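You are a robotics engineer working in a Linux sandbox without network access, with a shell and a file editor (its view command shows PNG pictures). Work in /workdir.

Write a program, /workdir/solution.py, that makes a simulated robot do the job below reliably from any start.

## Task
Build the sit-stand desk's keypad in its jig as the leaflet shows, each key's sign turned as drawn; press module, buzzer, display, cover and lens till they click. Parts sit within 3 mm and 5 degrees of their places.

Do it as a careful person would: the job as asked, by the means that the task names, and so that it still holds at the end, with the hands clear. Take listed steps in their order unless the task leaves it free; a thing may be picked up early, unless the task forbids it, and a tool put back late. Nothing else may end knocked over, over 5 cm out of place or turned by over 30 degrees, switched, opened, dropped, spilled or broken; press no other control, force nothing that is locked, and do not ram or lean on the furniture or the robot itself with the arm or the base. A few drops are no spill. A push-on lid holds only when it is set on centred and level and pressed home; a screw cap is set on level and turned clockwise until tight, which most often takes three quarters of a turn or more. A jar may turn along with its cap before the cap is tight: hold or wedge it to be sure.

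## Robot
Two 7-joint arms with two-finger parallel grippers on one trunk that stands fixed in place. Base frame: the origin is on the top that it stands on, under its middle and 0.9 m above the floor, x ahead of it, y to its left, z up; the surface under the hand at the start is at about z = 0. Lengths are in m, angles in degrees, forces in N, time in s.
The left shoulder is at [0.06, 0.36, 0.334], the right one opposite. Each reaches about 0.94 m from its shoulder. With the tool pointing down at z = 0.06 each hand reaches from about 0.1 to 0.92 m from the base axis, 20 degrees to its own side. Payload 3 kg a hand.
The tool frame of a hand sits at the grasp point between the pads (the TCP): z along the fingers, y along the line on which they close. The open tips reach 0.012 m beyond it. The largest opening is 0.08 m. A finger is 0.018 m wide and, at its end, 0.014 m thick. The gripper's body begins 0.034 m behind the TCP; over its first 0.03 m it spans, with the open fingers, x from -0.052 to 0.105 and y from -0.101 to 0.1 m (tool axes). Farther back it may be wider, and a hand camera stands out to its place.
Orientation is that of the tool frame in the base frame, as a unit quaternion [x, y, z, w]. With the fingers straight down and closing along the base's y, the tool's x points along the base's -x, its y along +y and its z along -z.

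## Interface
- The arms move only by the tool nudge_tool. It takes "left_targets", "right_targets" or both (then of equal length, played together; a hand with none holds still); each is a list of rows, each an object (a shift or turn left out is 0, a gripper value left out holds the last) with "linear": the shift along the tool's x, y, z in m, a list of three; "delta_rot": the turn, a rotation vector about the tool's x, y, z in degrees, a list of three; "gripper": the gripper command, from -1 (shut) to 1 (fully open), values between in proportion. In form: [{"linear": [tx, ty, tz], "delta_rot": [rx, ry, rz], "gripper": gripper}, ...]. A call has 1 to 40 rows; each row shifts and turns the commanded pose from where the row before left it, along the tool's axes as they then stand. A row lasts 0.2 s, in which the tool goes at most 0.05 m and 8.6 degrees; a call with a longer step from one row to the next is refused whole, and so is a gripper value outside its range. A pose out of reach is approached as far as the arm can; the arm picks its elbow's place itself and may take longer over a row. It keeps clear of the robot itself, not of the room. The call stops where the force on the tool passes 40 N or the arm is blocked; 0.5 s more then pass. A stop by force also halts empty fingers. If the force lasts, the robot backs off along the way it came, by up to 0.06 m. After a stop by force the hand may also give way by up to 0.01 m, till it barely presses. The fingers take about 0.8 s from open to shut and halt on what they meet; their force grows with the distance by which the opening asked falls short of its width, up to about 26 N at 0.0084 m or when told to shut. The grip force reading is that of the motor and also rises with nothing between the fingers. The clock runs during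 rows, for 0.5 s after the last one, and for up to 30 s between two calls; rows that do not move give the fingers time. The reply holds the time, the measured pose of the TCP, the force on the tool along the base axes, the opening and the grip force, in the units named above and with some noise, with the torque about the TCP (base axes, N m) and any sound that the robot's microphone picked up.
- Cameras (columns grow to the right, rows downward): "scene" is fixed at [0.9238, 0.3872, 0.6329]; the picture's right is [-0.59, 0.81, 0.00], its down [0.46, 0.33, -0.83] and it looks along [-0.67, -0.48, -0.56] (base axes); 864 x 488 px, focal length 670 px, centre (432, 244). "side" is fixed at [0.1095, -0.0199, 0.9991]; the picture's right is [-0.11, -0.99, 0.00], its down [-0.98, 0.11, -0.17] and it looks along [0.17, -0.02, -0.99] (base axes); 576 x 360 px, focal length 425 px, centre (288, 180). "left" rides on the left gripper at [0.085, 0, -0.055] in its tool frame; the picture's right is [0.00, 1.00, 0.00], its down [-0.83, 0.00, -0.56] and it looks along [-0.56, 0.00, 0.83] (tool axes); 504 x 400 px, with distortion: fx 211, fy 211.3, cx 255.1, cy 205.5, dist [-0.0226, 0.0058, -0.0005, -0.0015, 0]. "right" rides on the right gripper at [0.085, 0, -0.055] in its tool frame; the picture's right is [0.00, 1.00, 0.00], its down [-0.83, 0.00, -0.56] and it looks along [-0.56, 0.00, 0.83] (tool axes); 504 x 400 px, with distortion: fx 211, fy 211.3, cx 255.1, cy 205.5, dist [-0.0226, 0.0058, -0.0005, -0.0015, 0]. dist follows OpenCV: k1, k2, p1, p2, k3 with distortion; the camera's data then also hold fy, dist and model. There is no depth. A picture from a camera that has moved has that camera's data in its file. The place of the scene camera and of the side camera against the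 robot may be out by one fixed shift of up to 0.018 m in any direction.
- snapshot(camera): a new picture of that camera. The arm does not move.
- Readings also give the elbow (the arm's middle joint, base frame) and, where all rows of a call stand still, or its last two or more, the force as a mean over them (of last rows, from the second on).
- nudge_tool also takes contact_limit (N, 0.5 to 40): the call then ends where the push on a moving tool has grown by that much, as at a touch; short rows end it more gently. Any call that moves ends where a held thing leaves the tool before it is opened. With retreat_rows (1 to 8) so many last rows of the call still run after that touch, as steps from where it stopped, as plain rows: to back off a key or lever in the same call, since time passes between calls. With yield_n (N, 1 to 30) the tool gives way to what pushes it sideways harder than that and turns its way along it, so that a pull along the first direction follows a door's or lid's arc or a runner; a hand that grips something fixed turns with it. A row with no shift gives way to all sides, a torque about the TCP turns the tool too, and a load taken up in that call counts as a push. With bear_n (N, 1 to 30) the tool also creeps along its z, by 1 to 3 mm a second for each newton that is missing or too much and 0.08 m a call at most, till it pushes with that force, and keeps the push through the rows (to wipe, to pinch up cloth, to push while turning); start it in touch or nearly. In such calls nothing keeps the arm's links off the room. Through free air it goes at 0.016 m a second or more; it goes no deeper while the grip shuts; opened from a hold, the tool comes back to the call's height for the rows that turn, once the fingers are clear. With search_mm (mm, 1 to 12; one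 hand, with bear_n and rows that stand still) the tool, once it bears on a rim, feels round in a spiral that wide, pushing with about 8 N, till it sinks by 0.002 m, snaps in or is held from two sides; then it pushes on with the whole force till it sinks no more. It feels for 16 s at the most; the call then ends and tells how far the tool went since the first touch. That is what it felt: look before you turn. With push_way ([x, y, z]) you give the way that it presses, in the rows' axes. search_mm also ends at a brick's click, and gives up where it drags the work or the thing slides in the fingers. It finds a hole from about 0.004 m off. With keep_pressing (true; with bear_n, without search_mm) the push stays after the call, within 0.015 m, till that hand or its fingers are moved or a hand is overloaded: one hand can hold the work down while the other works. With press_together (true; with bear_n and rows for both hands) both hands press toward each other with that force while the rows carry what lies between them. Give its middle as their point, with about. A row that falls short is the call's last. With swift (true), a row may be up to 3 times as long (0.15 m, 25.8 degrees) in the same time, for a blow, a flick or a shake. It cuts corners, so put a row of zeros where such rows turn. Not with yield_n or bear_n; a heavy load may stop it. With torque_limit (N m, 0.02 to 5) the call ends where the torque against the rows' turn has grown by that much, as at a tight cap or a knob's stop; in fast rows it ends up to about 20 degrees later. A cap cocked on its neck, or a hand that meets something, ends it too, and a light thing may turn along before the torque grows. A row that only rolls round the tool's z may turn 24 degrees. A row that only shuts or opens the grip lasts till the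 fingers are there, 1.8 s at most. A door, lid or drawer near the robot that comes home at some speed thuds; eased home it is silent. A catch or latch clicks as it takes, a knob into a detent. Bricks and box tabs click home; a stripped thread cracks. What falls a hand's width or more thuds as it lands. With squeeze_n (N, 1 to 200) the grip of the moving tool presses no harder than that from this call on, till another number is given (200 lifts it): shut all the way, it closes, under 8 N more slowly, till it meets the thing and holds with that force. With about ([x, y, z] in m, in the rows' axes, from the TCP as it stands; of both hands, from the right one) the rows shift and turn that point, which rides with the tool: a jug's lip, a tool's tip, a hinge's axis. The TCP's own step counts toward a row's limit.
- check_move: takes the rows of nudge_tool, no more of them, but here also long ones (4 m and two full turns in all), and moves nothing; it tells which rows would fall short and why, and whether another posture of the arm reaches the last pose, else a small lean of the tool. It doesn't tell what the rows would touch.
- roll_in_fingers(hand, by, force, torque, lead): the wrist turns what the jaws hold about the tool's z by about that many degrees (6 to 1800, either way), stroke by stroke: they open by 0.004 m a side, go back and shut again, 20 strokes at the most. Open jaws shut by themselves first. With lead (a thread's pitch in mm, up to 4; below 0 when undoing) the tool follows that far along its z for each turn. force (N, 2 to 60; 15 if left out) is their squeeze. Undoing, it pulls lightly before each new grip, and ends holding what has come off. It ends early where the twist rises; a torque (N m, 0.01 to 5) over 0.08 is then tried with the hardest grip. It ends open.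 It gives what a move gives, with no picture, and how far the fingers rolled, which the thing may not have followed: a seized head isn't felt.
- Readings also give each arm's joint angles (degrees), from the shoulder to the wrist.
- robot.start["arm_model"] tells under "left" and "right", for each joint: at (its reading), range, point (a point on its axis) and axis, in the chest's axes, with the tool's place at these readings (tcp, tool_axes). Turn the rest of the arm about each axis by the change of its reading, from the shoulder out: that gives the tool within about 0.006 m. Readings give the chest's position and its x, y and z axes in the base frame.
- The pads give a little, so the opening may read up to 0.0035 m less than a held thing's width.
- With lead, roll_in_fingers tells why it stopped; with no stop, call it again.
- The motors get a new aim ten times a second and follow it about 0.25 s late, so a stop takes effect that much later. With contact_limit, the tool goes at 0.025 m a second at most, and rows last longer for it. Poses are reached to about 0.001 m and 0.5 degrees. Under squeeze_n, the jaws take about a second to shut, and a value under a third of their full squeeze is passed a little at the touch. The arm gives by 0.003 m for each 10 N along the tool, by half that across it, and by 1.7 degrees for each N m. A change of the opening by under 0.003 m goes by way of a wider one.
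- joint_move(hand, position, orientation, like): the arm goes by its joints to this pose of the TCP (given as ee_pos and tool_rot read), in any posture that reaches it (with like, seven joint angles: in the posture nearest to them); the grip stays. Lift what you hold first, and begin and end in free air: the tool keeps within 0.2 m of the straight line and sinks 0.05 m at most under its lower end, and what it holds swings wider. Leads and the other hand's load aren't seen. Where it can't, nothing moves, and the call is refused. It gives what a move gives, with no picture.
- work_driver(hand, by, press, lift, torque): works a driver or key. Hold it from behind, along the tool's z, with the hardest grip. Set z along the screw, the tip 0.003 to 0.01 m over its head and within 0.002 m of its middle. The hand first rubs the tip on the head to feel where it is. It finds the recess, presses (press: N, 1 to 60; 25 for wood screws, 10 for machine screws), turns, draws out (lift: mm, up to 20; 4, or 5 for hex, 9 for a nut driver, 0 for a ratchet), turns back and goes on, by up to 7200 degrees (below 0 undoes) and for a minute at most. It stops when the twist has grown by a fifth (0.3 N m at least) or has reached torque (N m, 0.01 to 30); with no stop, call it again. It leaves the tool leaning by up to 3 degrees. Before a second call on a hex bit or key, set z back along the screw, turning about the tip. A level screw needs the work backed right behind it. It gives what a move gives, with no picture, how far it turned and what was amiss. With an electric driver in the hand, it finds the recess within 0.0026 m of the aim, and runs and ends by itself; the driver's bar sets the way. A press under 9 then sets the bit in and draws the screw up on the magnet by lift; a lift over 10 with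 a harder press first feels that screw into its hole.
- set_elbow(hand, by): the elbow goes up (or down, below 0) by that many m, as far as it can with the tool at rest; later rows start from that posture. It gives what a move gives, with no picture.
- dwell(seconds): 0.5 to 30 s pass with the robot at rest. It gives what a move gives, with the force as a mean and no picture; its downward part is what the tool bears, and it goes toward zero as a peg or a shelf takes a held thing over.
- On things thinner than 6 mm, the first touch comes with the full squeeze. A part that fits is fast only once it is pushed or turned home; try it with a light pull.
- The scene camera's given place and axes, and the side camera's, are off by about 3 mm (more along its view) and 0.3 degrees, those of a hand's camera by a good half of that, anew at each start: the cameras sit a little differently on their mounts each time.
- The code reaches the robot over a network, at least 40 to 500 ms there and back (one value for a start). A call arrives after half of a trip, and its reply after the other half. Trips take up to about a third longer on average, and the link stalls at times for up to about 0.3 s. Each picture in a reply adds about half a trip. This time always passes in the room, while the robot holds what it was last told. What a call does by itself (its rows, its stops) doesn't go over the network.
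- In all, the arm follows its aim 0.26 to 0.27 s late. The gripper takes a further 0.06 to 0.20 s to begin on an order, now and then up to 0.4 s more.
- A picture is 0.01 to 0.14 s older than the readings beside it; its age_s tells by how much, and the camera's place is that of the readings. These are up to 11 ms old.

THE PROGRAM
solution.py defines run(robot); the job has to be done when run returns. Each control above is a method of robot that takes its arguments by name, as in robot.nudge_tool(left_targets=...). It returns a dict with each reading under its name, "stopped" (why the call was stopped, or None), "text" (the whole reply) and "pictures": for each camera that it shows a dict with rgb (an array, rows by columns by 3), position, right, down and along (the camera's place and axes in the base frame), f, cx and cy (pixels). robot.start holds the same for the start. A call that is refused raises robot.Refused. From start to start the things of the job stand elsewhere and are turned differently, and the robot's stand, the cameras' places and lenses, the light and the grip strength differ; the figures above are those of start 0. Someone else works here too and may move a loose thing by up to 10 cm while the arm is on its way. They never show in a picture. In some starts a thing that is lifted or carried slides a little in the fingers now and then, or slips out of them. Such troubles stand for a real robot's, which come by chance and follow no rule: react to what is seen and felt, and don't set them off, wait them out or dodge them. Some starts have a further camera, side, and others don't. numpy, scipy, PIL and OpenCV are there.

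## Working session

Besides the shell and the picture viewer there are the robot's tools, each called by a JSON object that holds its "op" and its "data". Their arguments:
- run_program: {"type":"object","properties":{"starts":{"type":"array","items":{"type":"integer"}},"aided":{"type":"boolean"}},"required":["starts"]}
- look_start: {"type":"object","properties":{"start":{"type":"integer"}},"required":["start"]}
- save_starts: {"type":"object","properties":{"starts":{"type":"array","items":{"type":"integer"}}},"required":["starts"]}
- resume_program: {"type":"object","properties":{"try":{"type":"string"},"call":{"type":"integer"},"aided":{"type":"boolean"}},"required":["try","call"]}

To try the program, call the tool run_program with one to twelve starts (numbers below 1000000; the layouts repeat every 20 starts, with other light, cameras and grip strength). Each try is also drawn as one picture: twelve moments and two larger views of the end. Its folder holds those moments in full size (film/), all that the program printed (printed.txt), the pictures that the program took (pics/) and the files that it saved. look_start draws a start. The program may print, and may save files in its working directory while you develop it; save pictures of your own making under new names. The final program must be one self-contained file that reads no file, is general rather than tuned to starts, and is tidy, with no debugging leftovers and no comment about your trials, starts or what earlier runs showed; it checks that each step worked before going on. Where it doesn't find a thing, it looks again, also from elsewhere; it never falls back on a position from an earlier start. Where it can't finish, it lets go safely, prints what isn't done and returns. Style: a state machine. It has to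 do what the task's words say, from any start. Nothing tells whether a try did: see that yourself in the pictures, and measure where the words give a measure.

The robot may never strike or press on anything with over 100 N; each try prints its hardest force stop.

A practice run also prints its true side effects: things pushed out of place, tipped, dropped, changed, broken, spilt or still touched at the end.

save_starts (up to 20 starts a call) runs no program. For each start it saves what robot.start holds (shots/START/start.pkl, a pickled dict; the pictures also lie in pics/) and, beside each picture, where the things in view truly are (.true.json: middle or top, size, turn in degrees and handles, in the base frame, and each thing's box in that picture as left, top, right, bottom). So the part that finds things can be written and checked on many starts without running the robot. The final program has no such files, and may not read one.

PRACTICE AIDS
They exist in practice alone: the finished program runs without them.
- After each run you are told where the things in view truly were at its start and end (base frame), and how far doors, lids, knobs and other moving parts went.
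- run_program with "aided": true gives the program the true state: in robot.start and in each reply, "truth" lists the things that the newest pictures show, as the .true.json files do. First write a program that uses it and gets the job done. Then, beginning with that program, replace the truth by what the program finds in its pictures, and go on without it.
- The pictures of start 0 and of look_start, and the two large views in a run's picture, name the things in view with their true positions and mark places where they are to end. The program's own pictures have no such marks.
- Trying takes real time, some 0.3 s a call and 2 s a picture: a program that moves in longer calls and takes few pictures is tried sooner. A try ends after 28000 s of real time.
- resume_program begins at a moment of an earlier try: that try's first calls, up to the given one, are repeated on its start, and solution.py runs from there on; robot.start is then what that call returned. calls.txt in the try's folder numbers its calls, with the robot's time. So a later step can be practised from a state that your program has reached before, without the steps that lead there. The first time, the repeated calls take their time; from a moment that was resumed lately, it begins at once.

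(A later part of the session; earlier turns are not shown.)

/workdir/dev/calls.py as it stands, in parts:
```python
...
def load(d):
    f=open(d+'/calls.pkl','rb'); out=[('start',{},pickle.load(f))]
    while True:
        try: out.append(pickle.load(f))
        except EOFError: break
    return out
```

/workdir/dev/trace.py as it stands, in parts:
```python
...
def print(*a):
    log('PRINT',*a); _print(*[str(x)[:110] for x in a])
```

```bash
cd /workdir; cat src/e_bench.py dev/trace.py dev/recorder.py dev/replay.py dev/lib.py dev/calls.py dev/mk.sh dev/build.sh
```

```text
# ---------------------------------------------------------------- the work place

TABLE = Block.of((-1000, 2000), (-2000, 2000), (-1000, TABLE_TOP / MM))
MAST = [Block.of((-30, 70), (-50, 50), (0, 50), round=True), Block.of((-5, 45), (-25, 25), (0, 900), round=True),
        Block.of((0, 97), (-27, 27), (100, 130))]
HAND = [Block.of((-24, 24), (-102, 102), (-50, -34)), Block.of((-33, 33), (-102, 102), (-110, -50)),
        Block.of((-52, -28), (-18, 18), (-82, -46)), Block.of((30, 112), (-26, 26), (-100, -46)),
        Block.of((-55, 55), (-55, 55), (-260, -100), round=True)]
SEARCH_ORDER = [(BOARD, COVER, FRAME), (LENS, SIT, STAND, DOME), (DISPLAY, MODULE, ARROW, BUZZER)]
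FOUND = 0.47        # the least score at which a thing counts as seen


@cache
def hand_skin(opening_mm):
    """Points over the fingers and, with a margin, over the rest of the hand."""
    return np.concatenate([block.skin(2.5 * MM) for block in finger_blocks(opening_mm * MM)]
                          + [block.at(np.eye(4), 3 * MM).skin(9 * MM) for block in HAND])


def hand_points(opening, held=None, grip=None):
    points = hand_skin(round(opening / MM))
    return points if held is None else np.r_[points, apply(grip, held.kind.shape.skin)]


def is_clear(points, blocks, margin):
    for block in blocks:
        top = block.pose[2, 3] + np.abs(block.pose[2, :3]) @ block.half
        low = points[points[:, 2] < top + margin]
        if len(low) and block.distance(low).min() < margin:
            return False
    return True


class Bench:
    """What is known of the work place."""

    def __init__(self):
        self.mat = self.leaflet = self.jig = None
        self.risers = []
        self.loose = []
        self.built = {}         # for each step that is done, its part
        self.mistaken = []      # things that a closer look did not bear out

    def assembly(self):
        return [] if self.jig is None else [Thing(JIG, self.jig), *self.built.values()]

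    def place_of(self, step):
        """Where a step's part belongs, going by the part that guides it."""
        keypad = self.jig
        for other, thing in self.built.items():
            if thing.kind is step.guide:
                keypad = thing.pose @ inverse(other.pose)
        return flat_pose([*keypad[:2, 3], BOARD_SEAT], yaw_of(keypad)) @ step.pose

    def line_up(self, guide, views, blocks):
        """Measures a guide anew, since the keypad has some play in its jig."""
        for thing in self.built.values():
            if thing.kind is guide:
                others = [block for other in self.built.values() if other is not thing for block in other.blocks(MM)]
                fit = fit_shape(guide.shape, thing.pose, views, (1, 1, 0.05, 0.02, 0.02, 0.3), (3, 2, 1.5), blocks + others)
                if fit.count > 40 and fit.score > 0.55:
                    thing.pose = fit.pose

    def measure_placed(self, step, views):
        """The part of a step as it lies at its place."""
        shape = step.kind.shape
        self.line_up(step.guide, views, shape.blocks_at(self.place_of(step), 2 * MM))
        place = self.place_of(step)
        blocks = [block for thing in self.built.values() if thing.kind not in (BOARD, COVER) for block in thing.blocks()]
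        fits = [fit_shape(shape, slide(shape, shifted(place, rise * MM * Z), views, 2 * MM, blocks).pose, views,
                          (1, 1, 1, 3, 3, 2), (3, 2, 1.5), blocks) for rise in (0, 2, 4, 6)]
        fit = max(fits, key=lambda fit: fit.score - 10 * abs(fit.pose[2, 3] - place[2, 3]))
        return Thing(step.kind, fit.pose, fit.score * min(1.0, 0.3 + 1.4 * colour_share(step.kind, fit.pose, views, blocks)))

    def solids(self, but=None, grow=0.0):
        """The blocks of the jig and of all parts."""
        return [block for thing in self.assembly() + self.loose if thing is not but
                for block in thing.blocks(grow if thing in self.loose else 0.0)]

    def obstacles(self, but=None):
        standing = [block.at(np.eye(4), 3 * MM) for block in [*MAST, self.leaflet] if block]
        return [block for block in [TABLE, self.mat] if block] + self.risers + standing + self.solids(but, 1 * MM)

    def missing(self):
        kinds = [step.kind for step in STEPS if step not in self.built]
        for thing in self.loose:
            if thing.kind in kinds:
                kinds.remove(thing.kind)
        return kinds

    def beyond_mat(self, place):
        """How far a place lies outside the mat's outline, and the direction away from the mat."""
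        distances = self.mat.distance(np.r_[place[:2], -1] + MM * np.array([NEITHER, X, Y]))
        return distances[0], unit(np.r_[distances[1:] - distances[0], 0])

    def supports(self, kind, place, but=None):
        """The levels and slopes on which a thing may rest at a place."""
        radius = kind.shape.size.max() / 2 + 4 * MM
        slopes = (12, 24) if kind.small else (4, 9)
        beyond, outward = self.beyond_mat(place)
        found = []
        if beyond < radius:
            found += [(MAT_TOP, NEITHER)] + [(MAT_TOP + RISER, NEITHER)] * (kind in RISERS)
        if beyond > -radius:
            found.append((TABLE_TOP, NEITHER))
        if abs(beyond) < radius:
            found += [(TABLE_TOP, np.cross(Z, outward) * slope) for slope in slopes]
        tops = {round(block.pose[2, 3] + block.half[2], 3) for block in self.solids(but) + self.risers
                if block.distance(np.r_[place[:2], block.pose[2, 3]][None])[0] < 0.6 * radius}
        found += [(top, NEITHER) for top in tops]
        if tops:
            found += [(level, axis * slopes[0] * 1.5) for level in (found[0][0], *sorted(tops)[:2])
                      for axis in (X, Y, -X, -Y)]
        return found

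    def restings(self, kind, eye, point, rotation, but=None):
        """The poses in which a thing may rest whose top is seen from an eye toward a point."""
        poses = []
        for level, slope in self.supports(kind, point, but):
            leaning = turn(slope) @ rotation
            top = 2 * apply(kind.shape.resting(point, leaning, level), kind.shape.centre)[2] - level
            place = eye + (point - eye) * (eye[2] - top) / (eye[2] - point[2])
            poses.append(kind.shape.resting(place, leaning, level))
        return poses

    def guesses(self, kind, count, views, top, taken):
        sightings = [sighting for rest in rests_of(kind) for sighting in top.candidates(kind, rest, count, taken)]
        return [recognise(kind, self.restings(kind, eye, point, rotation), best_views(point, views))
                for eye, point, rotation in sightings if best_views(point, views)]

    def find_jig(self, views):
        guesses = self.guesses(JIG, 2, views, TopView(views, JIG_TOP), [self.leaflet])
        best = max(guesses, key=lambda guess: guess.score, default=None)
        if best is None or best.score < 0.6:
            return None
        return flat_pose([*best.pose[:2, 3], JIG_TOP], -90 + wrap(yaw_of(best.pose) + 90, 180))

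    def search(self, views, kinds, on_things=False):
        """Looks for one thing for each entry of kinds, and adds those that it finds."""
        top, kinds = TopView(views, 17 * MM), list(kinds)
        for group in SEARCH_ORDER:
            covered = [thing for thing in self.assembly() + self.loose if not on_things or thing.kind.small]
            taken = [self.leaflet] + [block for thing in covered for block in thing.blocks(-2 * MM * on_things)]
            guesses = [guess for kind in group if kind in kinds
                       for guess in self.guesses(kind, kinds.count(kind) + 1 + 2 * kind.small, views, top, taken)]
            for guess in sorted(guesses, key=lambda guess: -guess.score):
                others = [thing for thing in self.assembly() + self.loose if thing.kind is not FRAME or not on_things]
                others += [thing for thing in self.mistaken if thing.kind is guess.kind]
                if guess.score > FOUND and guess.kind in kinds and not any(map(guess.overlaps, others)):
                    kinds.remove(guess.kind)
                    self.add(guess)

    def add(self, thing):
        self.loose.append(thing)
        if thing.kind in RISERS and abs(thing.pose[2, 3] - MAT_TOP - RISER) < 2 * MM and tilt_of(thing.pose) < 2:
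            if self.beyond_mat(thing.centre)[0] < 0 and np.linalg.norm(thing.centre - self.jig[:3, 3]) > 0.06:
                self.risers += [block.at(thing.pose) for block in RISERS[thing.kind]]

    def measure(self, thing, views):
        """Measures a loose thing anew, from close pictures. Tells whether it is still there."""
        kind, centre = thing.kind, thing.centre
        blocks = self.solids(but=thing)
        upright = [turn(Z, yaw_of(thing.pose))] if tilt_of(thing.pose) < 45 else []
        starts = [thing.pose] + [kind.shape.resting(centre, rotation, level) for rotation in upright
                                 for level, slope in self.supports(kind, centre, thing) if not slope.any()]
        best = recognise(kind, starts, views, blocks, 4 * MM)
        if best.score < 0.6 or tilt_of(best.pose) > 5:
            top = TopView(views, centre[2] + kind.shape.size[2] / 2, centre, kind.shape.size[0] / 2 + 0.03)
            for rest in rests_of(kind):
                for eye, point, rotation in top.candidates(kind, rest, 1, self.solids(but=thing)):
                    guess = recognise(kind, self.restings(kind, eye, point, rotation, thing), views, blocks, 4 * MM)
                    if guess.score > best.score + 0.03:
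                        best = guess
        thing.pose, thing.score = best.pose, best.score
        return best.score > FOUND

    def drop_vanished(self, views):
        """Forgets the loose things that the pictures should show and do not."""
        for thing in list(self.loose):
            near = [view for view in best_views(thing.centre, views) if np.linalg.norm(view.eye - thing.centre) < 0.2]
            if near:
                fit = fit_shape(thing.kind.shape, thing.pose, near, (2, 2, 1, 2, 2, 3), blocks=self.solids(but=thing))
                if fit.count > 30 and fit.score < 0.25:
                    self.loose.remove(thing)


# ================= development only: logs the states
def pp(P): return ' '.join('%.2f'%v for v in np.r_[P[:3,3]*1e3,turn_of(P[:3,:3]@turn(Z,-yaw_of(P)))[:2],yaw_of(P)])
def _wrap(cls,name,after=None,before=None):
    f=getattr(cls,name)
    def g(*a,**k):
        b=before(*a,**k) if before else None
        r=f(*a,**k)
        if after: after(r,b,*a,**k)
        return r
    setattr(cls,name,g)
def _state_before(name):
    def f(job):
        globals()['JOB']=job
        log(f'{name} #{REC._n} t={REC.clock} cpu={_time.process_time():.0f} {job.arm.side} {job.step.kind.name if job.step else ""}')
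        if name in('CHOOSE_GRASP','NEXT_STEP'):
            _pickle.dump((REC._n,name,[(t.kind.name,t.pose,t.score) for t in job.bench.loose],{STEPS.index(s):t.pose for s,t in job.bench.built.items()},job.bench.jig,[vars(b) for b in (job.bench.mat,job.bench.leaflet,*job.bench.risers)],[(a.mount.error,np.median(a.mount.offsets,axis=0),a.mount.white) for a in job.arms]),_STATES); _STATES.flush()
    return f
_STATES=open('states.pkl','wb')
for _s in State:
    if _s is not State.END: _wrap(Job,_s.name.lower(),before=_state_before(_s.name))
_wrap(Job,'choose_grasp',after=lambda r,b,j: r in(State.PICK,State.INSPECT) and log('   plan',j.plan.arm.side,j.plan.thing.kind.name,'direct' if j.plan.seat is not None else 'shift','cost %.1f'%j.plan.cost,'open %.0f'%(j.plan.opening*1e3),'grasp',pp(j.plan.grasp@make_pose(rotation=DOWN))))
_wrap(Job,'calibrate',after=lambda r,b,j: log('   jig',pp(r),j.arm.mount.error*[1e3,1e3,1e3,1,1,1,1e2]))
_wrap(Bench,'add',after=lambda r,b,s,t: log('   found',t.kind.name,pp(t.pose),'%.2f'%t.score))
_wrap(Bench,'measure',before=lambda s,t,v:t.pose,after=lambda r,b,s,t,v: log('   measure',t.kind.name,pp(t.pose),'%.2f'%t.score,'moved %.1f'%(np.linalg.norm(t.pose[:3,3]-b[:3,3])*1e3),len(v)))
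_wrap(Bench,'drop_vanished',before=lambda s,v:list(s.loose),after=lambda r,b,s,v:[log('   vanished',t.kind.name,pp(t.pose)) for t in b if t not in s.loose])
_wrap(Bench,'measure_placed',after=lambda r,b,s,st,v: log('   placed',st.kind.name,pp(inverse(s.place_of(st))@r.pose),'%.2f'%r.score,len(v)))
_wrap(Bench,'line_up',after=lambda r,b,s,g,v,bl:[log('   guide',g.name,pp(inverse(s.jig)@t.pose)) for t in s.built.values() if t.kind is g])
def _z(j):
    if j.held and j.plan.seat is not None and _STATE_NOW()=='insert': return pp(inverse(j.bench.place_of(j.step))@j.arm.pose@j.grip@inverse(j.plan.seat)@j.step.pose)
    return pp(j.arm.pose@make_pose(rotation=DOWN))
def _STATE_NOW():
    import sys
    f=sys._getframe()
    while f:
        if f.f_code.co_name=='insert': return 'insert'
        f=f.f_back
for _n in('feel','bear'):
    _wrap(Arm,_n,after=lambda r,b,a,*x,_n=_n,**k: log('  ',_n,r,k,_z(JOB),a.force))
_wrap(Arm,'settle',after=lambda r,b,a,g: log('   settle',np.round((a.pose[:3,3]-g[:3,3])*1e3,1),'%.1f'%gap_between(a.pose,g)[1]))
_wrap(Arm,'set_width',after=lambda r,b,a,w: w==0 and log('   closed %.1f'%(a.opening*1e3)))
_fit=fit_shape
def fit_shape(shape,start,views,freedom,*a,**k):
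    r=_fit(shape,start,views,freedom,*a,**k)
    if freedom[1]==0.2: _G.append((r,views[0]))
    return r
_G=[]
def _grip(r,b,j,v):
    if _G:
        for f in (_G[0][0],max((g[0] for g in _G[1:]),key=lambda f:f.score)):
            c=j.held.kind.shape.centre; e=v.tool@j.grip
            log('   inhand',np.round(v.tool[:3,:3].T@(apply(f.pose,c)-apply(e,c))*1e3,1),np.round(v.tool[:3,:3].T@turn_of(f.pose[:3,:3]@e[:3,:3].T),1),'%.2f'%f.score,f.count)
    _G.clear()
_wrap(Job,'grip_holds',after=_grip)
_print=print
def print(*a):
    log('PRINT',*a); _print(*[str(x)[:110] for x in a])


# ================= development only
import pickle as _pickle, traceback as _tb, time as _time
_LOG = open('log.txt', 'w', buffering=1) if not globals().get('_OFFLINE') else None
def log(*a):
    _print(*[np.round(x, 4).tolist() if isinstance(x, np.ndarray) else (round(float(x), 4) if isinstance(x, float) else x) for x in a], file=_LOG)
class _Rec:
    def __init__(s, robot):
        s._r = robot; s.start = robot.start; s.Refused = robot.Refused; s._n = 0; s.clock = 0
        s._f = open('calls.pkl', 'wb'); _pickle.dump(robot.start, s._f)
    def __getattr__(s, name):
        def call(**kw):
            r = getattr(s._r, name)(**kw); s._n += 1
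            _pickle.dump((name, kw, r), s._f); s._f.flush()
            lines = [l for l in r['text'].split('\n') if not l.startswith(('left_', 'right_', 'chest', 'clock', 'taken', 'left joints', 'right joints'))]
            lines = [l for l in lines if 'changed by as much' not in l and not l.startswith('stops so far')]
            if lines and name != 'snapshot' and not (name == 'check_move' and 'short' not in r['text']):
                log(f'   [{s._n} {name[:5]}]', ' | '.join(lines)[:(130 if name == 'check_move' else 260)])
            s.last = r; s.clock = r.get('clock', s.clock)
            if r.get('truth'): s.truth = r['truth']
            return r
        return call
_run = run
def run(robot):
    rec = _Rec(robot); t0 = _time.time(); c0 = _time.process_time()
    globals()['REC'] = rec
    try:
        _run(rec)
    except Exception:
        log(_tb.format_exc()); _print(_tb.format_exc()[-600:])
    log('real s', round(_time.time() - t0), 'cpu s', round(_time.process_time() - c0), 'calls', rec._n)
# runs solution.py against a recorded try, as far as the calls agree (finds Python errors, reproduces decisions)
import sys,os,runpy; sys.path.insert(0,'/workdir/dev')
from calls import load
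c=load(sys.argv[1]); os.makedirs('/tmp/rp',exist_ok=True); os.chdir('/tmp/rp')
class R:
    class Refused(Exception): pass
    start=c[0][2]; i=0
    def __getattr__(s,name):
        def f(**kw):
            s.i+=1
            if s.i>=len(c) or c[s.i][0]!=name: print('diverged at',s.i,name); os._exit(0)
            return c[s.i][2]
        return f
runpy.run_path('/workdir/solution.py')['run'](R())
# offline access to the program's library
import glob as _g, pickle, sys, time
_OFFLINE=True
for _f in sorted(_g.glob('/workdir/src/[a-z]_*.py')):
    pass
_src=''.join(open(f).read() for f in sorted(_g.glob('/workdir/src/[a-z]_*.py')))
open('/tmp/libsrc.py','w').write(_src)
exec(compile(_src,'/tmp/libsrc.py','exec'))
sys.path.insert(0,'/workdir/dev')
from mont import mont, lab
NAMES={'circuit board':'board','radio module':'module','buzzer':'buzzer','height display':'display','key dome':'dome','key frame':'frame','arrow keycap':'arrow','sit keycap':'sit','stand keycap':'stand','keypad cover':'cover','display lens':'lens'}
def pp(P): return ' '.join('%.2f'%v for v in np.r_[P[:3,3]*1e3,turn_of(P[:3,:3]@turn(Z,-yaw_of(P)))[:2],yaw_of(P)])
def tool_of(r,side): return make_pose(r[side+'_ee_pos'],Rotation.from_quat(r[side+'_tool_rot']).as_matrix())
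def draw(view,items,centre=None,half=45,z=5,gain=1.6,blocks=()):
    """items: list of (shape,pose). zoomed crop with the model's edge points"""
    c=view.project(np.array([items[0][1][:3,3] if centre is None else centre]))[0]
    hx,hy=(half,half) if np.isscalar(half) else half
    M=np.array([[z,0,hx*z-z*c[0]],[0,z,hy*z-z*c[1]]],float)
    im=cv2.convertScaleAbs(cv2.warpAffine(view.rgb[:,:,::-1].copy(),M,(int(2*hx*z),int(2*hy*z)),flags=cv2.INTER_CUBIC),alpha=gain)
    for shape,pose in items:
        if shape is None: continue
        p,t=shape.seen_from(apply(inverse(pose),view.eye)); p=apply(pose,p)
        if not len(p): continue
        sh=view.shows(p,blocks)
        for (u,v),s in zip(view.project(p),sh):
            cv2.circle(im,(int(round((z*u+M[0,2]))),int(round(z*v+M[1,2]))),1,(0,0,255) if s else (255,0,0),-1)
    return im
import pickle
def load(d):
    f=open(d+'/calls.pkl','rb'); out=[('start',{},pickle.load(f))]
    while True:
        try: out.append(pickle.load(f))
        except EOFError: break
    return out
#!/bin/bash
cd /workdir; dev/build.sh src/[a-z]_*.py dev/trace.py dev/recorder.py
#!/bin/bash
# usage: build.sh [files after the library...]
cd /workdir; cat "$@" > solution.py; python3 -m py_compile solution.py && wc -l solution.py
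```

```bash
cd /workdir; grep -v ' check\]' runs/014_start20/log.txt | sed -n '330,520p' | cut -c1-200; python3 - <<'E'
import pickle,numpy as np
s=pickle.load(open('shots/0/start.pkl','rb'))
import pprint
pprint.pprint(s['arm_model'],width=200)
print({k:v for k,v in s.items() if k not in('pictures','text','arm_model')})
E
```

```text
   settle [0.3, 0.6, 0.7] 0.1
   feel False {} -0.37 -0.74 -0.59 -0.08 -0.02 0.10 [-0.5, -0.2, 0.8]
CHECK #659 t=865.0 cpu=42 left key dome
   guide circuit board 0.74 0.47 -1.22 -0.03 -0.04 -0.14
   placed key dome -0.19 -0.49 0.54 -1.22 -1.03 -0.00 0.72 2
NEXT_STEP #664 t=868.6 cpu=43 left key dome
CHOOSE_GRASP #664 t=868.6 cpu=43 left key frame
   plan right key frame direct cost 1.7 open 60 grasp 214.46 258.08 24.38 -0.10 0.19 164.43
INSPECT #674 t=880.0 cpu=43 right key frame
   measure key frame 214.16 258.06 8.82 -0.00 -0.00 164.54 0.88 moved 0.3 2
CHOOSE_GRASP #682 t=894.8 cpu=43 right key frame
   plan right key frame direct cost -0.9 open 60 grasp 214.16 258.06 24.32 -0.00 -0.00 164.54
PICK #684 t=894.8 cpu=43 right key frame
   feel True {'limit': 4, 'step': 0.004} 215.50 258.00 33.40 0.10 -0.13 164.37 [0.3, 0.6, 0.2]
   settle [0.2, 0.2, 0.2] 0.2
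   feel True {'limit': 4, 'step': 0.002} 214.80 258.60 25.70 0.10 -0.13 164.37 [-0.4, -0.5, -0.4]
   settle [0.6, -0.6, 0.4] 0.2
   closed 46.0
   feel True {'limit': 8, 'step': 0.004} 215.20 257.10 35.70 0.26 0.20 164.60 [0.2, -0.8, 0.6]
CARRY #695 t=912.2 cpu=43 right key frame
   inhand [-0.3, 0.1, -0.1] [-0.1, 0.1, -0.1] 0.85 263
   inhand [-0.3, 0.1, -0.1] [-0.1, 0.1, -0.1] 0.85 263
   guide circuit board 0.74 0.47 -1.22 -0.03 -0.04 -0.14
INSERT #698 t=916.3 cpu=43 right key frame
   settle [0.1, -0.7, -0.1] 0.1
   feel False {} 0.43 0.36 0.22 -0.00 0.06 0.02 [-0.4, -0.2, 0.2]
CHECK #707 t=930.4 cpu=43 right key frame
   guide circuit board 0.74 0.47 -1.22 -0.03 -0.04 -0.14
   placed key frame 0.02 0.42 0.17 0.17 0.15 0.27 0.89 2
NEXT_STEP #712 t=933.9 cpu=43 right key frame
CHOOSE_GRASP #712 t=933.9 cpu=43 right arrow key
   plan right arrow key direct cost 0.4 open 36 grasp 327.28 -77.03 28.86 0.00 -0.00 9.40
INSPECT #714 t=933.9 cpu=43 right arrow key
   measure arrow key 327.54 -76.84 8.81 0.00 0.00 -170.72 0.74 moved 0.3 2
CHOOSE_GRASP #722 t=946.1 cpu=44 right arrow key
   plan right arrow key direct cost -1.3 open 36 grasp 327.54 -76.84 28.81 0.00 0.00 9.28
PICK #724 t=946.1 cpu=44 right arrow key
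   feel True {'limit': 4, 'step': 0.004} 326.10 -77.10 36.90 0.25 -0.21 9.18 [0.2, -0.1, -0.3]
   settle [-0.0, -0.1, -0.0] 0.3
   feel True {'limit': 4, 'step': 0.002} 327.50 -76.90 28.70 0.25 -0.21 9.29 [1.1, -0.9, -0.3]
   settle [-0.0, -0.1, -0.1] 0.3
   closed 21.0
   feel True {'limit': 8, 'step': 0.004} 327.60 -76.60 40.20 0.25 -0.21 9.18 [0.4, -0.6, -0.6]
CARRY #731 t=959.0 cpu=44 right arrow key
   inhand [-0.0, -0.1, -0.8] [-0.0, 0.5, 0.0] 0.78 93
   inhand [-0.5, -0.0, -0.4] [-0.0, 0.2, 0.0] 0.76 93
   guide key frame 29.83 0.60 0.95 0.17 0.15 0.11
INSERT #734 t=963.1 cpu=44 right arrow key
   settle [0.7, 0.3, 0.0] 0.1
   feel False {} -0.53 0.98 5.91 -0.08 -0.00 -0.06 [0.0, 0.3, -0.3]
   [742 nudge] the right tool went since the first touch: [-0.0025, 0.0002, -0.0054] | stopped in row 8 (right hand): it sank and bears again, or is held from two sides; the commanded pose is now the 
   bear None {'search_mm': 3} -0.93 -1.72 0.11 -0.08 -0.00 -0.06 [-0.6, -1.3, 1.5]
CHECK #744 t=980.1 cpu=44 right arrow key
   guide key frame 29.68 -0.37 0.92 0.17 0.15 0.33
   placed arrow key -0.91 -0.10 1.30 0.39 1.78 -0.30 0.83 2
NEXT_STEP #749 t=983.7 cpu=44 right arrow key
CHOOSE_GRASP #749 t=983.7 cpu=44 right arrow key
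   plan right arrow key shift cost 2.4 open 40 grasp 205.23 -348.59 25.23 19.52 34.91 -29.21
INSPECT #800 t=992.2 cpu=44 right arrow key
   measure arrow key 200.39 -345.87 9.06 -0.00 0.00 -28.74 0.76 moved 0.2 2
CHOOSE_GRASP #844 t=1036.1 cpu=45 right arrow key
   plan right arrow key shift cost 2.4 open 40 grasp 205.18 -348.50 25.43 19.23 35.07 -28.74
INSPECT #895 t=1042.2 cpu=45 right arrow key
   measure arrow key 200.47 -345.85 9.12 -0.00 0.00 -28.53 0.79 moved 0.1 2
CHOOSE_GRASP #938 t=1084.3 cpu=46 right arrow key
   plan right arrow key shift cost 2.4 open 40 grasp 205.27 -348.46 25.48 19.11 35.14 -28.53
INSPECT #989 t=1090.3 cpu=46 right arrow key
   measure arrow key 200.73 -345.98 9.21 -0.00 0.00 -28.56 0.76 moved 0.3 2
CHOOSE_GRASP #1032 t=1132.7 cpu=46 right arrow key
   plan right arrow key shift cost 2.4 open 40 grasp 205.52 -348.60 25.57 19.12 35.13 -28.56
INSPECT #1083 t=1138.6 cpu=47 right arrow key
   measure arrow key 200.75 -346.00 9.33 -0.00 0.00 -28.72 0.76 moved 0.1 2
CHOOSE_GRASP #1126 t=1180.8 cpu=47 right arrow key
   plan right arrow key shift cost 2.4 open 40 grasp 205.54 -348.63 25.69 19.22 35.08 -28.73
INSPECT #1177 t=1186.7 cpu=48 right arrow key
   measure arrow key 200.50 -345.89 8.93 0.00 0.00 -28.76 0.78 moved 0.5 2
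CHOOSE_GRASP #1220 t=1229.0 cpu=48 right arrow key
   plan right arrow key shift cost 2.4 open 40 grasp 205.29 -348.52 25.29 19.24 35.07 -28.76
INSPECT #1271 t=1234.8 cpu=49 right arrow key
   measure arrow key 200.59 -345.89 8.91 -0.00 0.00 -28.70 0.74 moved 0.1 2
CHOOSE_GRASP #1314 t=1276.5 cpu=49 right arrow key
   plan right arrow key shift cost 2.4 open 40 grasp 205.39 -348.51 25.27 19.21 35.09 -28.70
INSPECT #1365 t=1282.5 cpu=49 right arrow key
   measure arrow key 200.44 -345.97 9.11 -0.00 0.00 -28.64 0.82 moved 0.3 2
CHOOSE_GRASP #1408 t=1324.8 cpu=50 right arrow key
   plan right arrow key shift cost 2.4 open 40 grasp 205.23 -348.58 25.47 19.17 35.10 -28.64
INSPECT #1459 t=1330.8 cpu=50 right arrow key
   measure arrow key 200.63 -346.02 9.26 -0.00 0.00 -28.64 0.81 moved 0.2 2
CHOOSE_GRASP #1502 t=1373.4 cpu=51 right arrow key
   plan right arrow key shift cost 2.4 open 40 grasp 205.43 -348.63 25.62 19.17 35.11 -28.64
INSPECT #1553 t=1379.2 cpu=51 right arrow key
   measure arrow key 200.68 -345.94 9.39 -0.00 0.00 -28.64 0.77 moved 0.2 2
CHOOSE_GRASP #1596 t=1421.8 cpu=51 right arrow key
   plan right arrow key shift cost 2.4 open 40 grasp 205.47 -348.56 25.75 19.17 35.11 -28.64
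INSPECT #1647 t=1427.8 cpu=52 right arrow key
   measure arrow key 200.60 -345.82 9.37 -0.00 0.00 -29.03 0.82 moved 0.1 2
CHOOSE_GRASP #1690 t=1470.4 cpu=52 right arrow key
   plan right arrow key shift cost 2.4 open 40 grasp 205.38 -348.47 25.73 19.41 34.97 -29.03
INSPECT #1741 t=1476.6 cpu=53 right arrow key
   measure arrow key 200.56 -345.76 9.03 -0.00 0.00 -28.69 0.77 moved 0.3 2
CHOOSE_GRASP #1784 t=1518.9 cpu=53 right arrow key
   plan right arrow key shift cost 2.4 open 40 grasp 205.35 -348.38 25.39 19.20 35.09 -28.69
INSPECT #1835 t=1524.9 cpu=53 right arrow key
   measure arrow key 200.63 -345.93 8.93 0.00 0.00 -28.84 0.80 moved 0.2 2
CHOOSE_GRASP #1878 t=1566.4 cpu=54 right arrow key
   plan right arrow key shift cost 2.4 open 40 grasp 205.41 -348.56 25.29 19.30 35.04 -28.84
INSPECT #1929 t=1572.3 cpu=54 right arrow key
   measure arrow key 200.61 -345.93 9.12 -0.00 -0.00 -28.75 0.83 moved 0.2 2
CHOOSE_GRASP #1972 t=1614.6 cpu=55 right arrow key
   plan right arrow key shift cost 2.4 open 40 grasp 205.40 -348.56 25.49 19.24 35.07 -28.75
INSPECT #2023 t=1620.5 cpu=55 right arrow key
   measure arrow key 200.57 -345.95 9.23 0.00 -0.00 -28.99 0.80 moved 0.1 2
CHOOSE_GRASP #2066 t=1662.6 cpu=55 right arrow key
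   plan right arrow key shift cost 2.4 open 40 grasp 205.35 -348.60 25.59 19.39 34.99 -28.99
INSPECT #2117 t=1668.5 cpu=56 right arrow key
   measure arrow key 200.65 -345.87 9.34 -0.00 0.00 -28.81 0.73 moved 0.2 2
CHOOSE_GRASP #2160 t=1710.4 cpu=56 right arrow key
   plan right arrow key shift cost 2.4 open 40 grasp 205.44 -348.51 25.70 19.28 35.05 -28.81
INSPECT #2211 t=1716.6 cpu=56 right arrow key
   measure arrow key 200.62 -345.76 9.33 -0.00 0.00 -28.94 0.79 moved 0.1 2
CHOOSE_GRASP #2254 t=1758.6 cpu=57 right arrow key
   plan right arrow key shift cost 2.4 open 40 grasp 205.40 -348.41 25.69 19.36 35.01 -28.94
INSPECT #2305 t=1764.5 cpu=57 right arrow key
   measure arrow key 200.57 -345.89 9.40 -0.00 0.00 -28.64 0.80 moved 0.1 2
CHOOSE_GRASP #2348 t=1806.8 cpu=57 right arrow key
   plan right arrow key shift cost 2.4 open 40 grasp 205.37 -348.50 25.76 19.17 35.11 -28.64
INSPECT #2399 t=1812.8 cpu=58 right arrow key
   measure arrow key 200.61 -345.85 9.39 -0.00 0.00 -28.62 0.73 moved 0.1 2
CHOOSE_GRASP #2442 t=1855.2 cpu=58 right arrow key
   plan right arrow key shift cost 2.4 open 40 grasp 205.41 -348.47 25.75 19.16 35.12 -28.62
INSPECT #2493 t=1861.1 cpu=58 right arrow key
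   measure arrow key 200.75 -345.98 9.40 -0.00 0.00 -28.99 0.77 moved 0.2 2
CHOOSE_GRASP #2536 t=1903.0 cpu=59 right arrow key
   plan right arrow key shift cost 2.4 open 40 grasp 205.52 -348.63 25.76 19.39 34.99 -29.00
INSPECT #2587 t=1909.0 cpu=59 right arrow key
   measure arrow key 200.70 -345.67 9.48 -0.00 0.00 -28.74 0.81 moved 0.3 2
CHOOSE_GRASP #2630 t=1950.8 cpu=60 right arrow key
   plan right arrow key shift cost 2.4 open 40 grasp 205.49 -348.30 25.84 19.23 35.07 -28.74
INSPECT #2681 t=1956.7 cpu=60 right arrow key
   measure arrow key 200.76 -346.00 9.58 -0.00 0.00 -28.98 0.72 moved 0.3 2
CHOOSE_GRASP #2724 t=1998.9 cpu=60 right arrow key
   plan right arrow key shift cost 2.4 open 40 grasp 205.54 -348.64 25.94 19.38 34.99 -28.98
INSPECT #2775 t=2004.7 cpu=61 right arrow key
   measure arrow key 200.53 -345.84 9.03 -0.00 0.00 -29.08 0.83 moved 0.6 2
CHOOSE_GRASP #2818 t=2047.0 cpu=61 right arrow key
   plan right arrow key shift cost 2.4 open 40 grasp 205.30 -348.49 25.39 19.44 34.96 -29.08
INSPECT #2869 t=2053.0 cpu=62 right arrow key
   measure arrow key 200.62 -346.00 9.07 -0.00 -0.00 -28.71 0.79 moved 0.2 2
CHOOSE_GRASP #2912 t=2095.2 cpu=62 right arrow key
   plan right arrow key shift cost 2.4 open 40 grasp 205.41 -348.63 25.43 19.22 35.08 -28.71
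INSPECT #2963 t=2101.2 cpu=63 right arrow key
   measure arrow key 200.65 -345.98 9.16 -0.00 0.00 -28.91 0.80 moved 0.1 2
CHOOSE_GRASP #3006 t=2143.6 cpu=63 right arrow key
   plan right arrow key shift cost 2.4 open 40 grasp 205.43 -348.62 25.52 19.34 35.02 -28.91
INSPECT #3057 t=2149.6 cpu=63 right arrow key
   measure arrow key 200.67 -346.03 9.27 -0.00 0.00 -29.03 0.80 moved 0.1 2
CHOOSE_GRASP #3100 t=2191.2 cpu=64 right arrow key
   plan right arrow key shift cost 2.4 open 40 grasp 205.45 -348.68 25.63 19.41 34.98 -29.03
INSPECT #3151 t=2197.2 cpu=64 right arrow key
   measure arrow key 200.65 -345.92 9.42 -0.00 0.00 -28.65 0.77 moved 0.2 2
CHOOSE_GRASP #3194 t=2239.1 cpu=65 right arrow key
   plan right arrow key shift cost 2.4 open 40 grasp 205.45 -348.54 25.78 19.18 35.10 -28.65
INSPECT #3245 t=2245.1 cpu=65 right arrow key
   measure arrow key 200.59 -346.06 9.01 -0.00 0.00 -28.75 0.82 moved 0.4 2
CHOOSE_GRASP #3288 t=2286.8 cpu=65 right arrow key
   plan right arrow key shift cost 2.4 open 40 grasp 205.38 -348.68 25.37 19.24 35.07 -28.75
INSPECT #3339 t=2292.7 cpu=66 right arrow key
   measure arrow key 200.48 -346.06 9.11 -0.00 0.00 -28.56 0.75 moved 0.2 2
CHOOSE_GRASP #3382 t=2335.2 cpu=66 right arrow key
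   plan right arrow key shift cost 2.4 open 40 grasp 205.28 -348.67 25.47 19.12 35.13 -28.56
INSPECT #3433 t=2341.2 cpu=67 right arrow key
   measure arrow key 200.52 -345.89 9.18 -0.00 0.00 -28.97 0.79 moved 0.2 2
CHOOSE_GRASP #3476 t=2383.9 cpu=67 right arrow key
   plan right arrow key shift cost 2.4 open 40 grasp 205.30 -348.53 25.54 19.37 35.00 -28.97
INSPECT #3527 t=2389.9 cpu=67 right arrow key
   measure arrow key 200.58 -345.98 9.34 -0.00 0.00 -28.54 0.82 moved 0.2 2
CHOOSE_GRASP #3570 t=2432.7 cpu=68 right arrow key
   plan right arrow key shift cost 2.4 open 40 grasp 205.38 -348.59 25.70 19.11 35.14 -28.54
LEAVE #3621 t=2438.8 cpu=68 right arrow key
PRINT Not done: arrow key, sit key, stand key, cover, lens
real s 3366 cpu s 68 calls 3621
{'left': {'at': [-0.54, -16.09, 1.56, 143.99, 0.55, 52.09, 0.62],
          'axis': [[0.0, 0.0, -1.0], [-0.0095, 1.0, 0.0], [0.2771, 0.0026, -0.9608], [0.0167, 0.9998, 0.0075], [-0.7889, 0.0085, 0.6145], [0.0108, 0.9999, 0.0], [0.0, 0.0, 1.0]],
          'point': [[0.06, 0.36, 0.0], [0.06, 0.36, 0.0], [-0.0276, 0.3592, 0.3037], [0.0517, 0.3577, 0.3265], [0.4053, 0.3531, 0.1557], [0.4053, 0.3531, 0.1557], [0.4933, 0.3521, 0.0487]],
          'range': [[-164.0, 164.0], [-99.0, 99.0], [-164.0, 164.0], [6.0, 174.0], [-164.0, 164.0], [-33.0, 179.0], [-209.0, 119.0]],
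          'slides': [False, False, False, False, False, False, False],
          'tcp': [0.4933, 0.3521, -0.0513],
          'tool_axes': [[-1.0, 0.0, 0.0], [0.0, 1.0, 0.0], [0.0, 0.0, -1.0]]},
 'right': {'at': [15.17, 15.69, 6.32, 97.12, -1.85, 67.29, 21.97],
           'axis': [[0.0, 0.0, 1.0], [-0.2616, 0.9652, 0.0], [0.261, 0.0707, 0.9628], [-0.3623, 0.9316, 0.0298], [0.8555, 0.3451, -0.386], [-0.3741, 0.9274, 0.0], [0.0, 0.0, -1.0]],
           'point': [[0.06, -0.36, 0.0], [0.06, -0.36, 0.0], [0.1425, -0.3376, 0.3043], [0.2163, -0.3082, 0.2821], [0.5753, -0.1663, 0.2099], [0.5753, -0.1663, 0.2099], [0.6569, -0.1334, 0.1029]],
           'range': [[-164.0, 164.0], [-99.0, 99.0], [-164.0, 164.0], [6.0, 174.0], [-164.0, 164.0], [-33.0, 179.0], [-209.0, 119.0]],
           'slides': [False, False, False, False, False, False, False],
           'tcp': [0.6569, -0.1334, 0.0029],
           'tool_axes': [[-1.0, 0.0001, 0.0], [0.0001, 1.0, 0.0], [0.0, 0.0, -1.0]]}}
{'stopped': None, 'clock': 0.0, 'left_ee_pos': [0.4932, 0.352, 0.2826], 'left_tool_rot': [0.0, 1.0, 0.0, 0.0], 'left_force': [-0.1, 0.2, -0.5], 'left_moment': [-0.04, 0.0, 0.0], 'left_opening': 0.0802, 'left_finger_force': 0.1, 'left_joint angles': [-0.5, -16.1, 1.6, 144.0, 0.5, 52.1, 0.6], 'left_elbow': [0.0527, 0.3584, 0.6637], 'right_ee_pos': [0.6569, -0.1336, 0.3369], 'right_tool_rot': [0.0, 1.0, 0.0, 0.0], 'right_force': [0.3, -0.4, -0.3], 'right_moment': [-0.01, 0.03, 0.0], 'right_opening': 0.0799, 'right_finger_force': 0.1, 'right_joint angles': [15.2, 15.7, 6.3, 97.1, -1.9, 67.3, 22.0], 'right_elbow': [0.2182, -0.3059, 0.6133], 'chest position': [-0.0001, 0.0, 0.3339], 'chest axes': [[1.0, 0.0, 0.0], [0.0, 1.0, 0.0], [0.0, 0.0, 1.0]]}
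```

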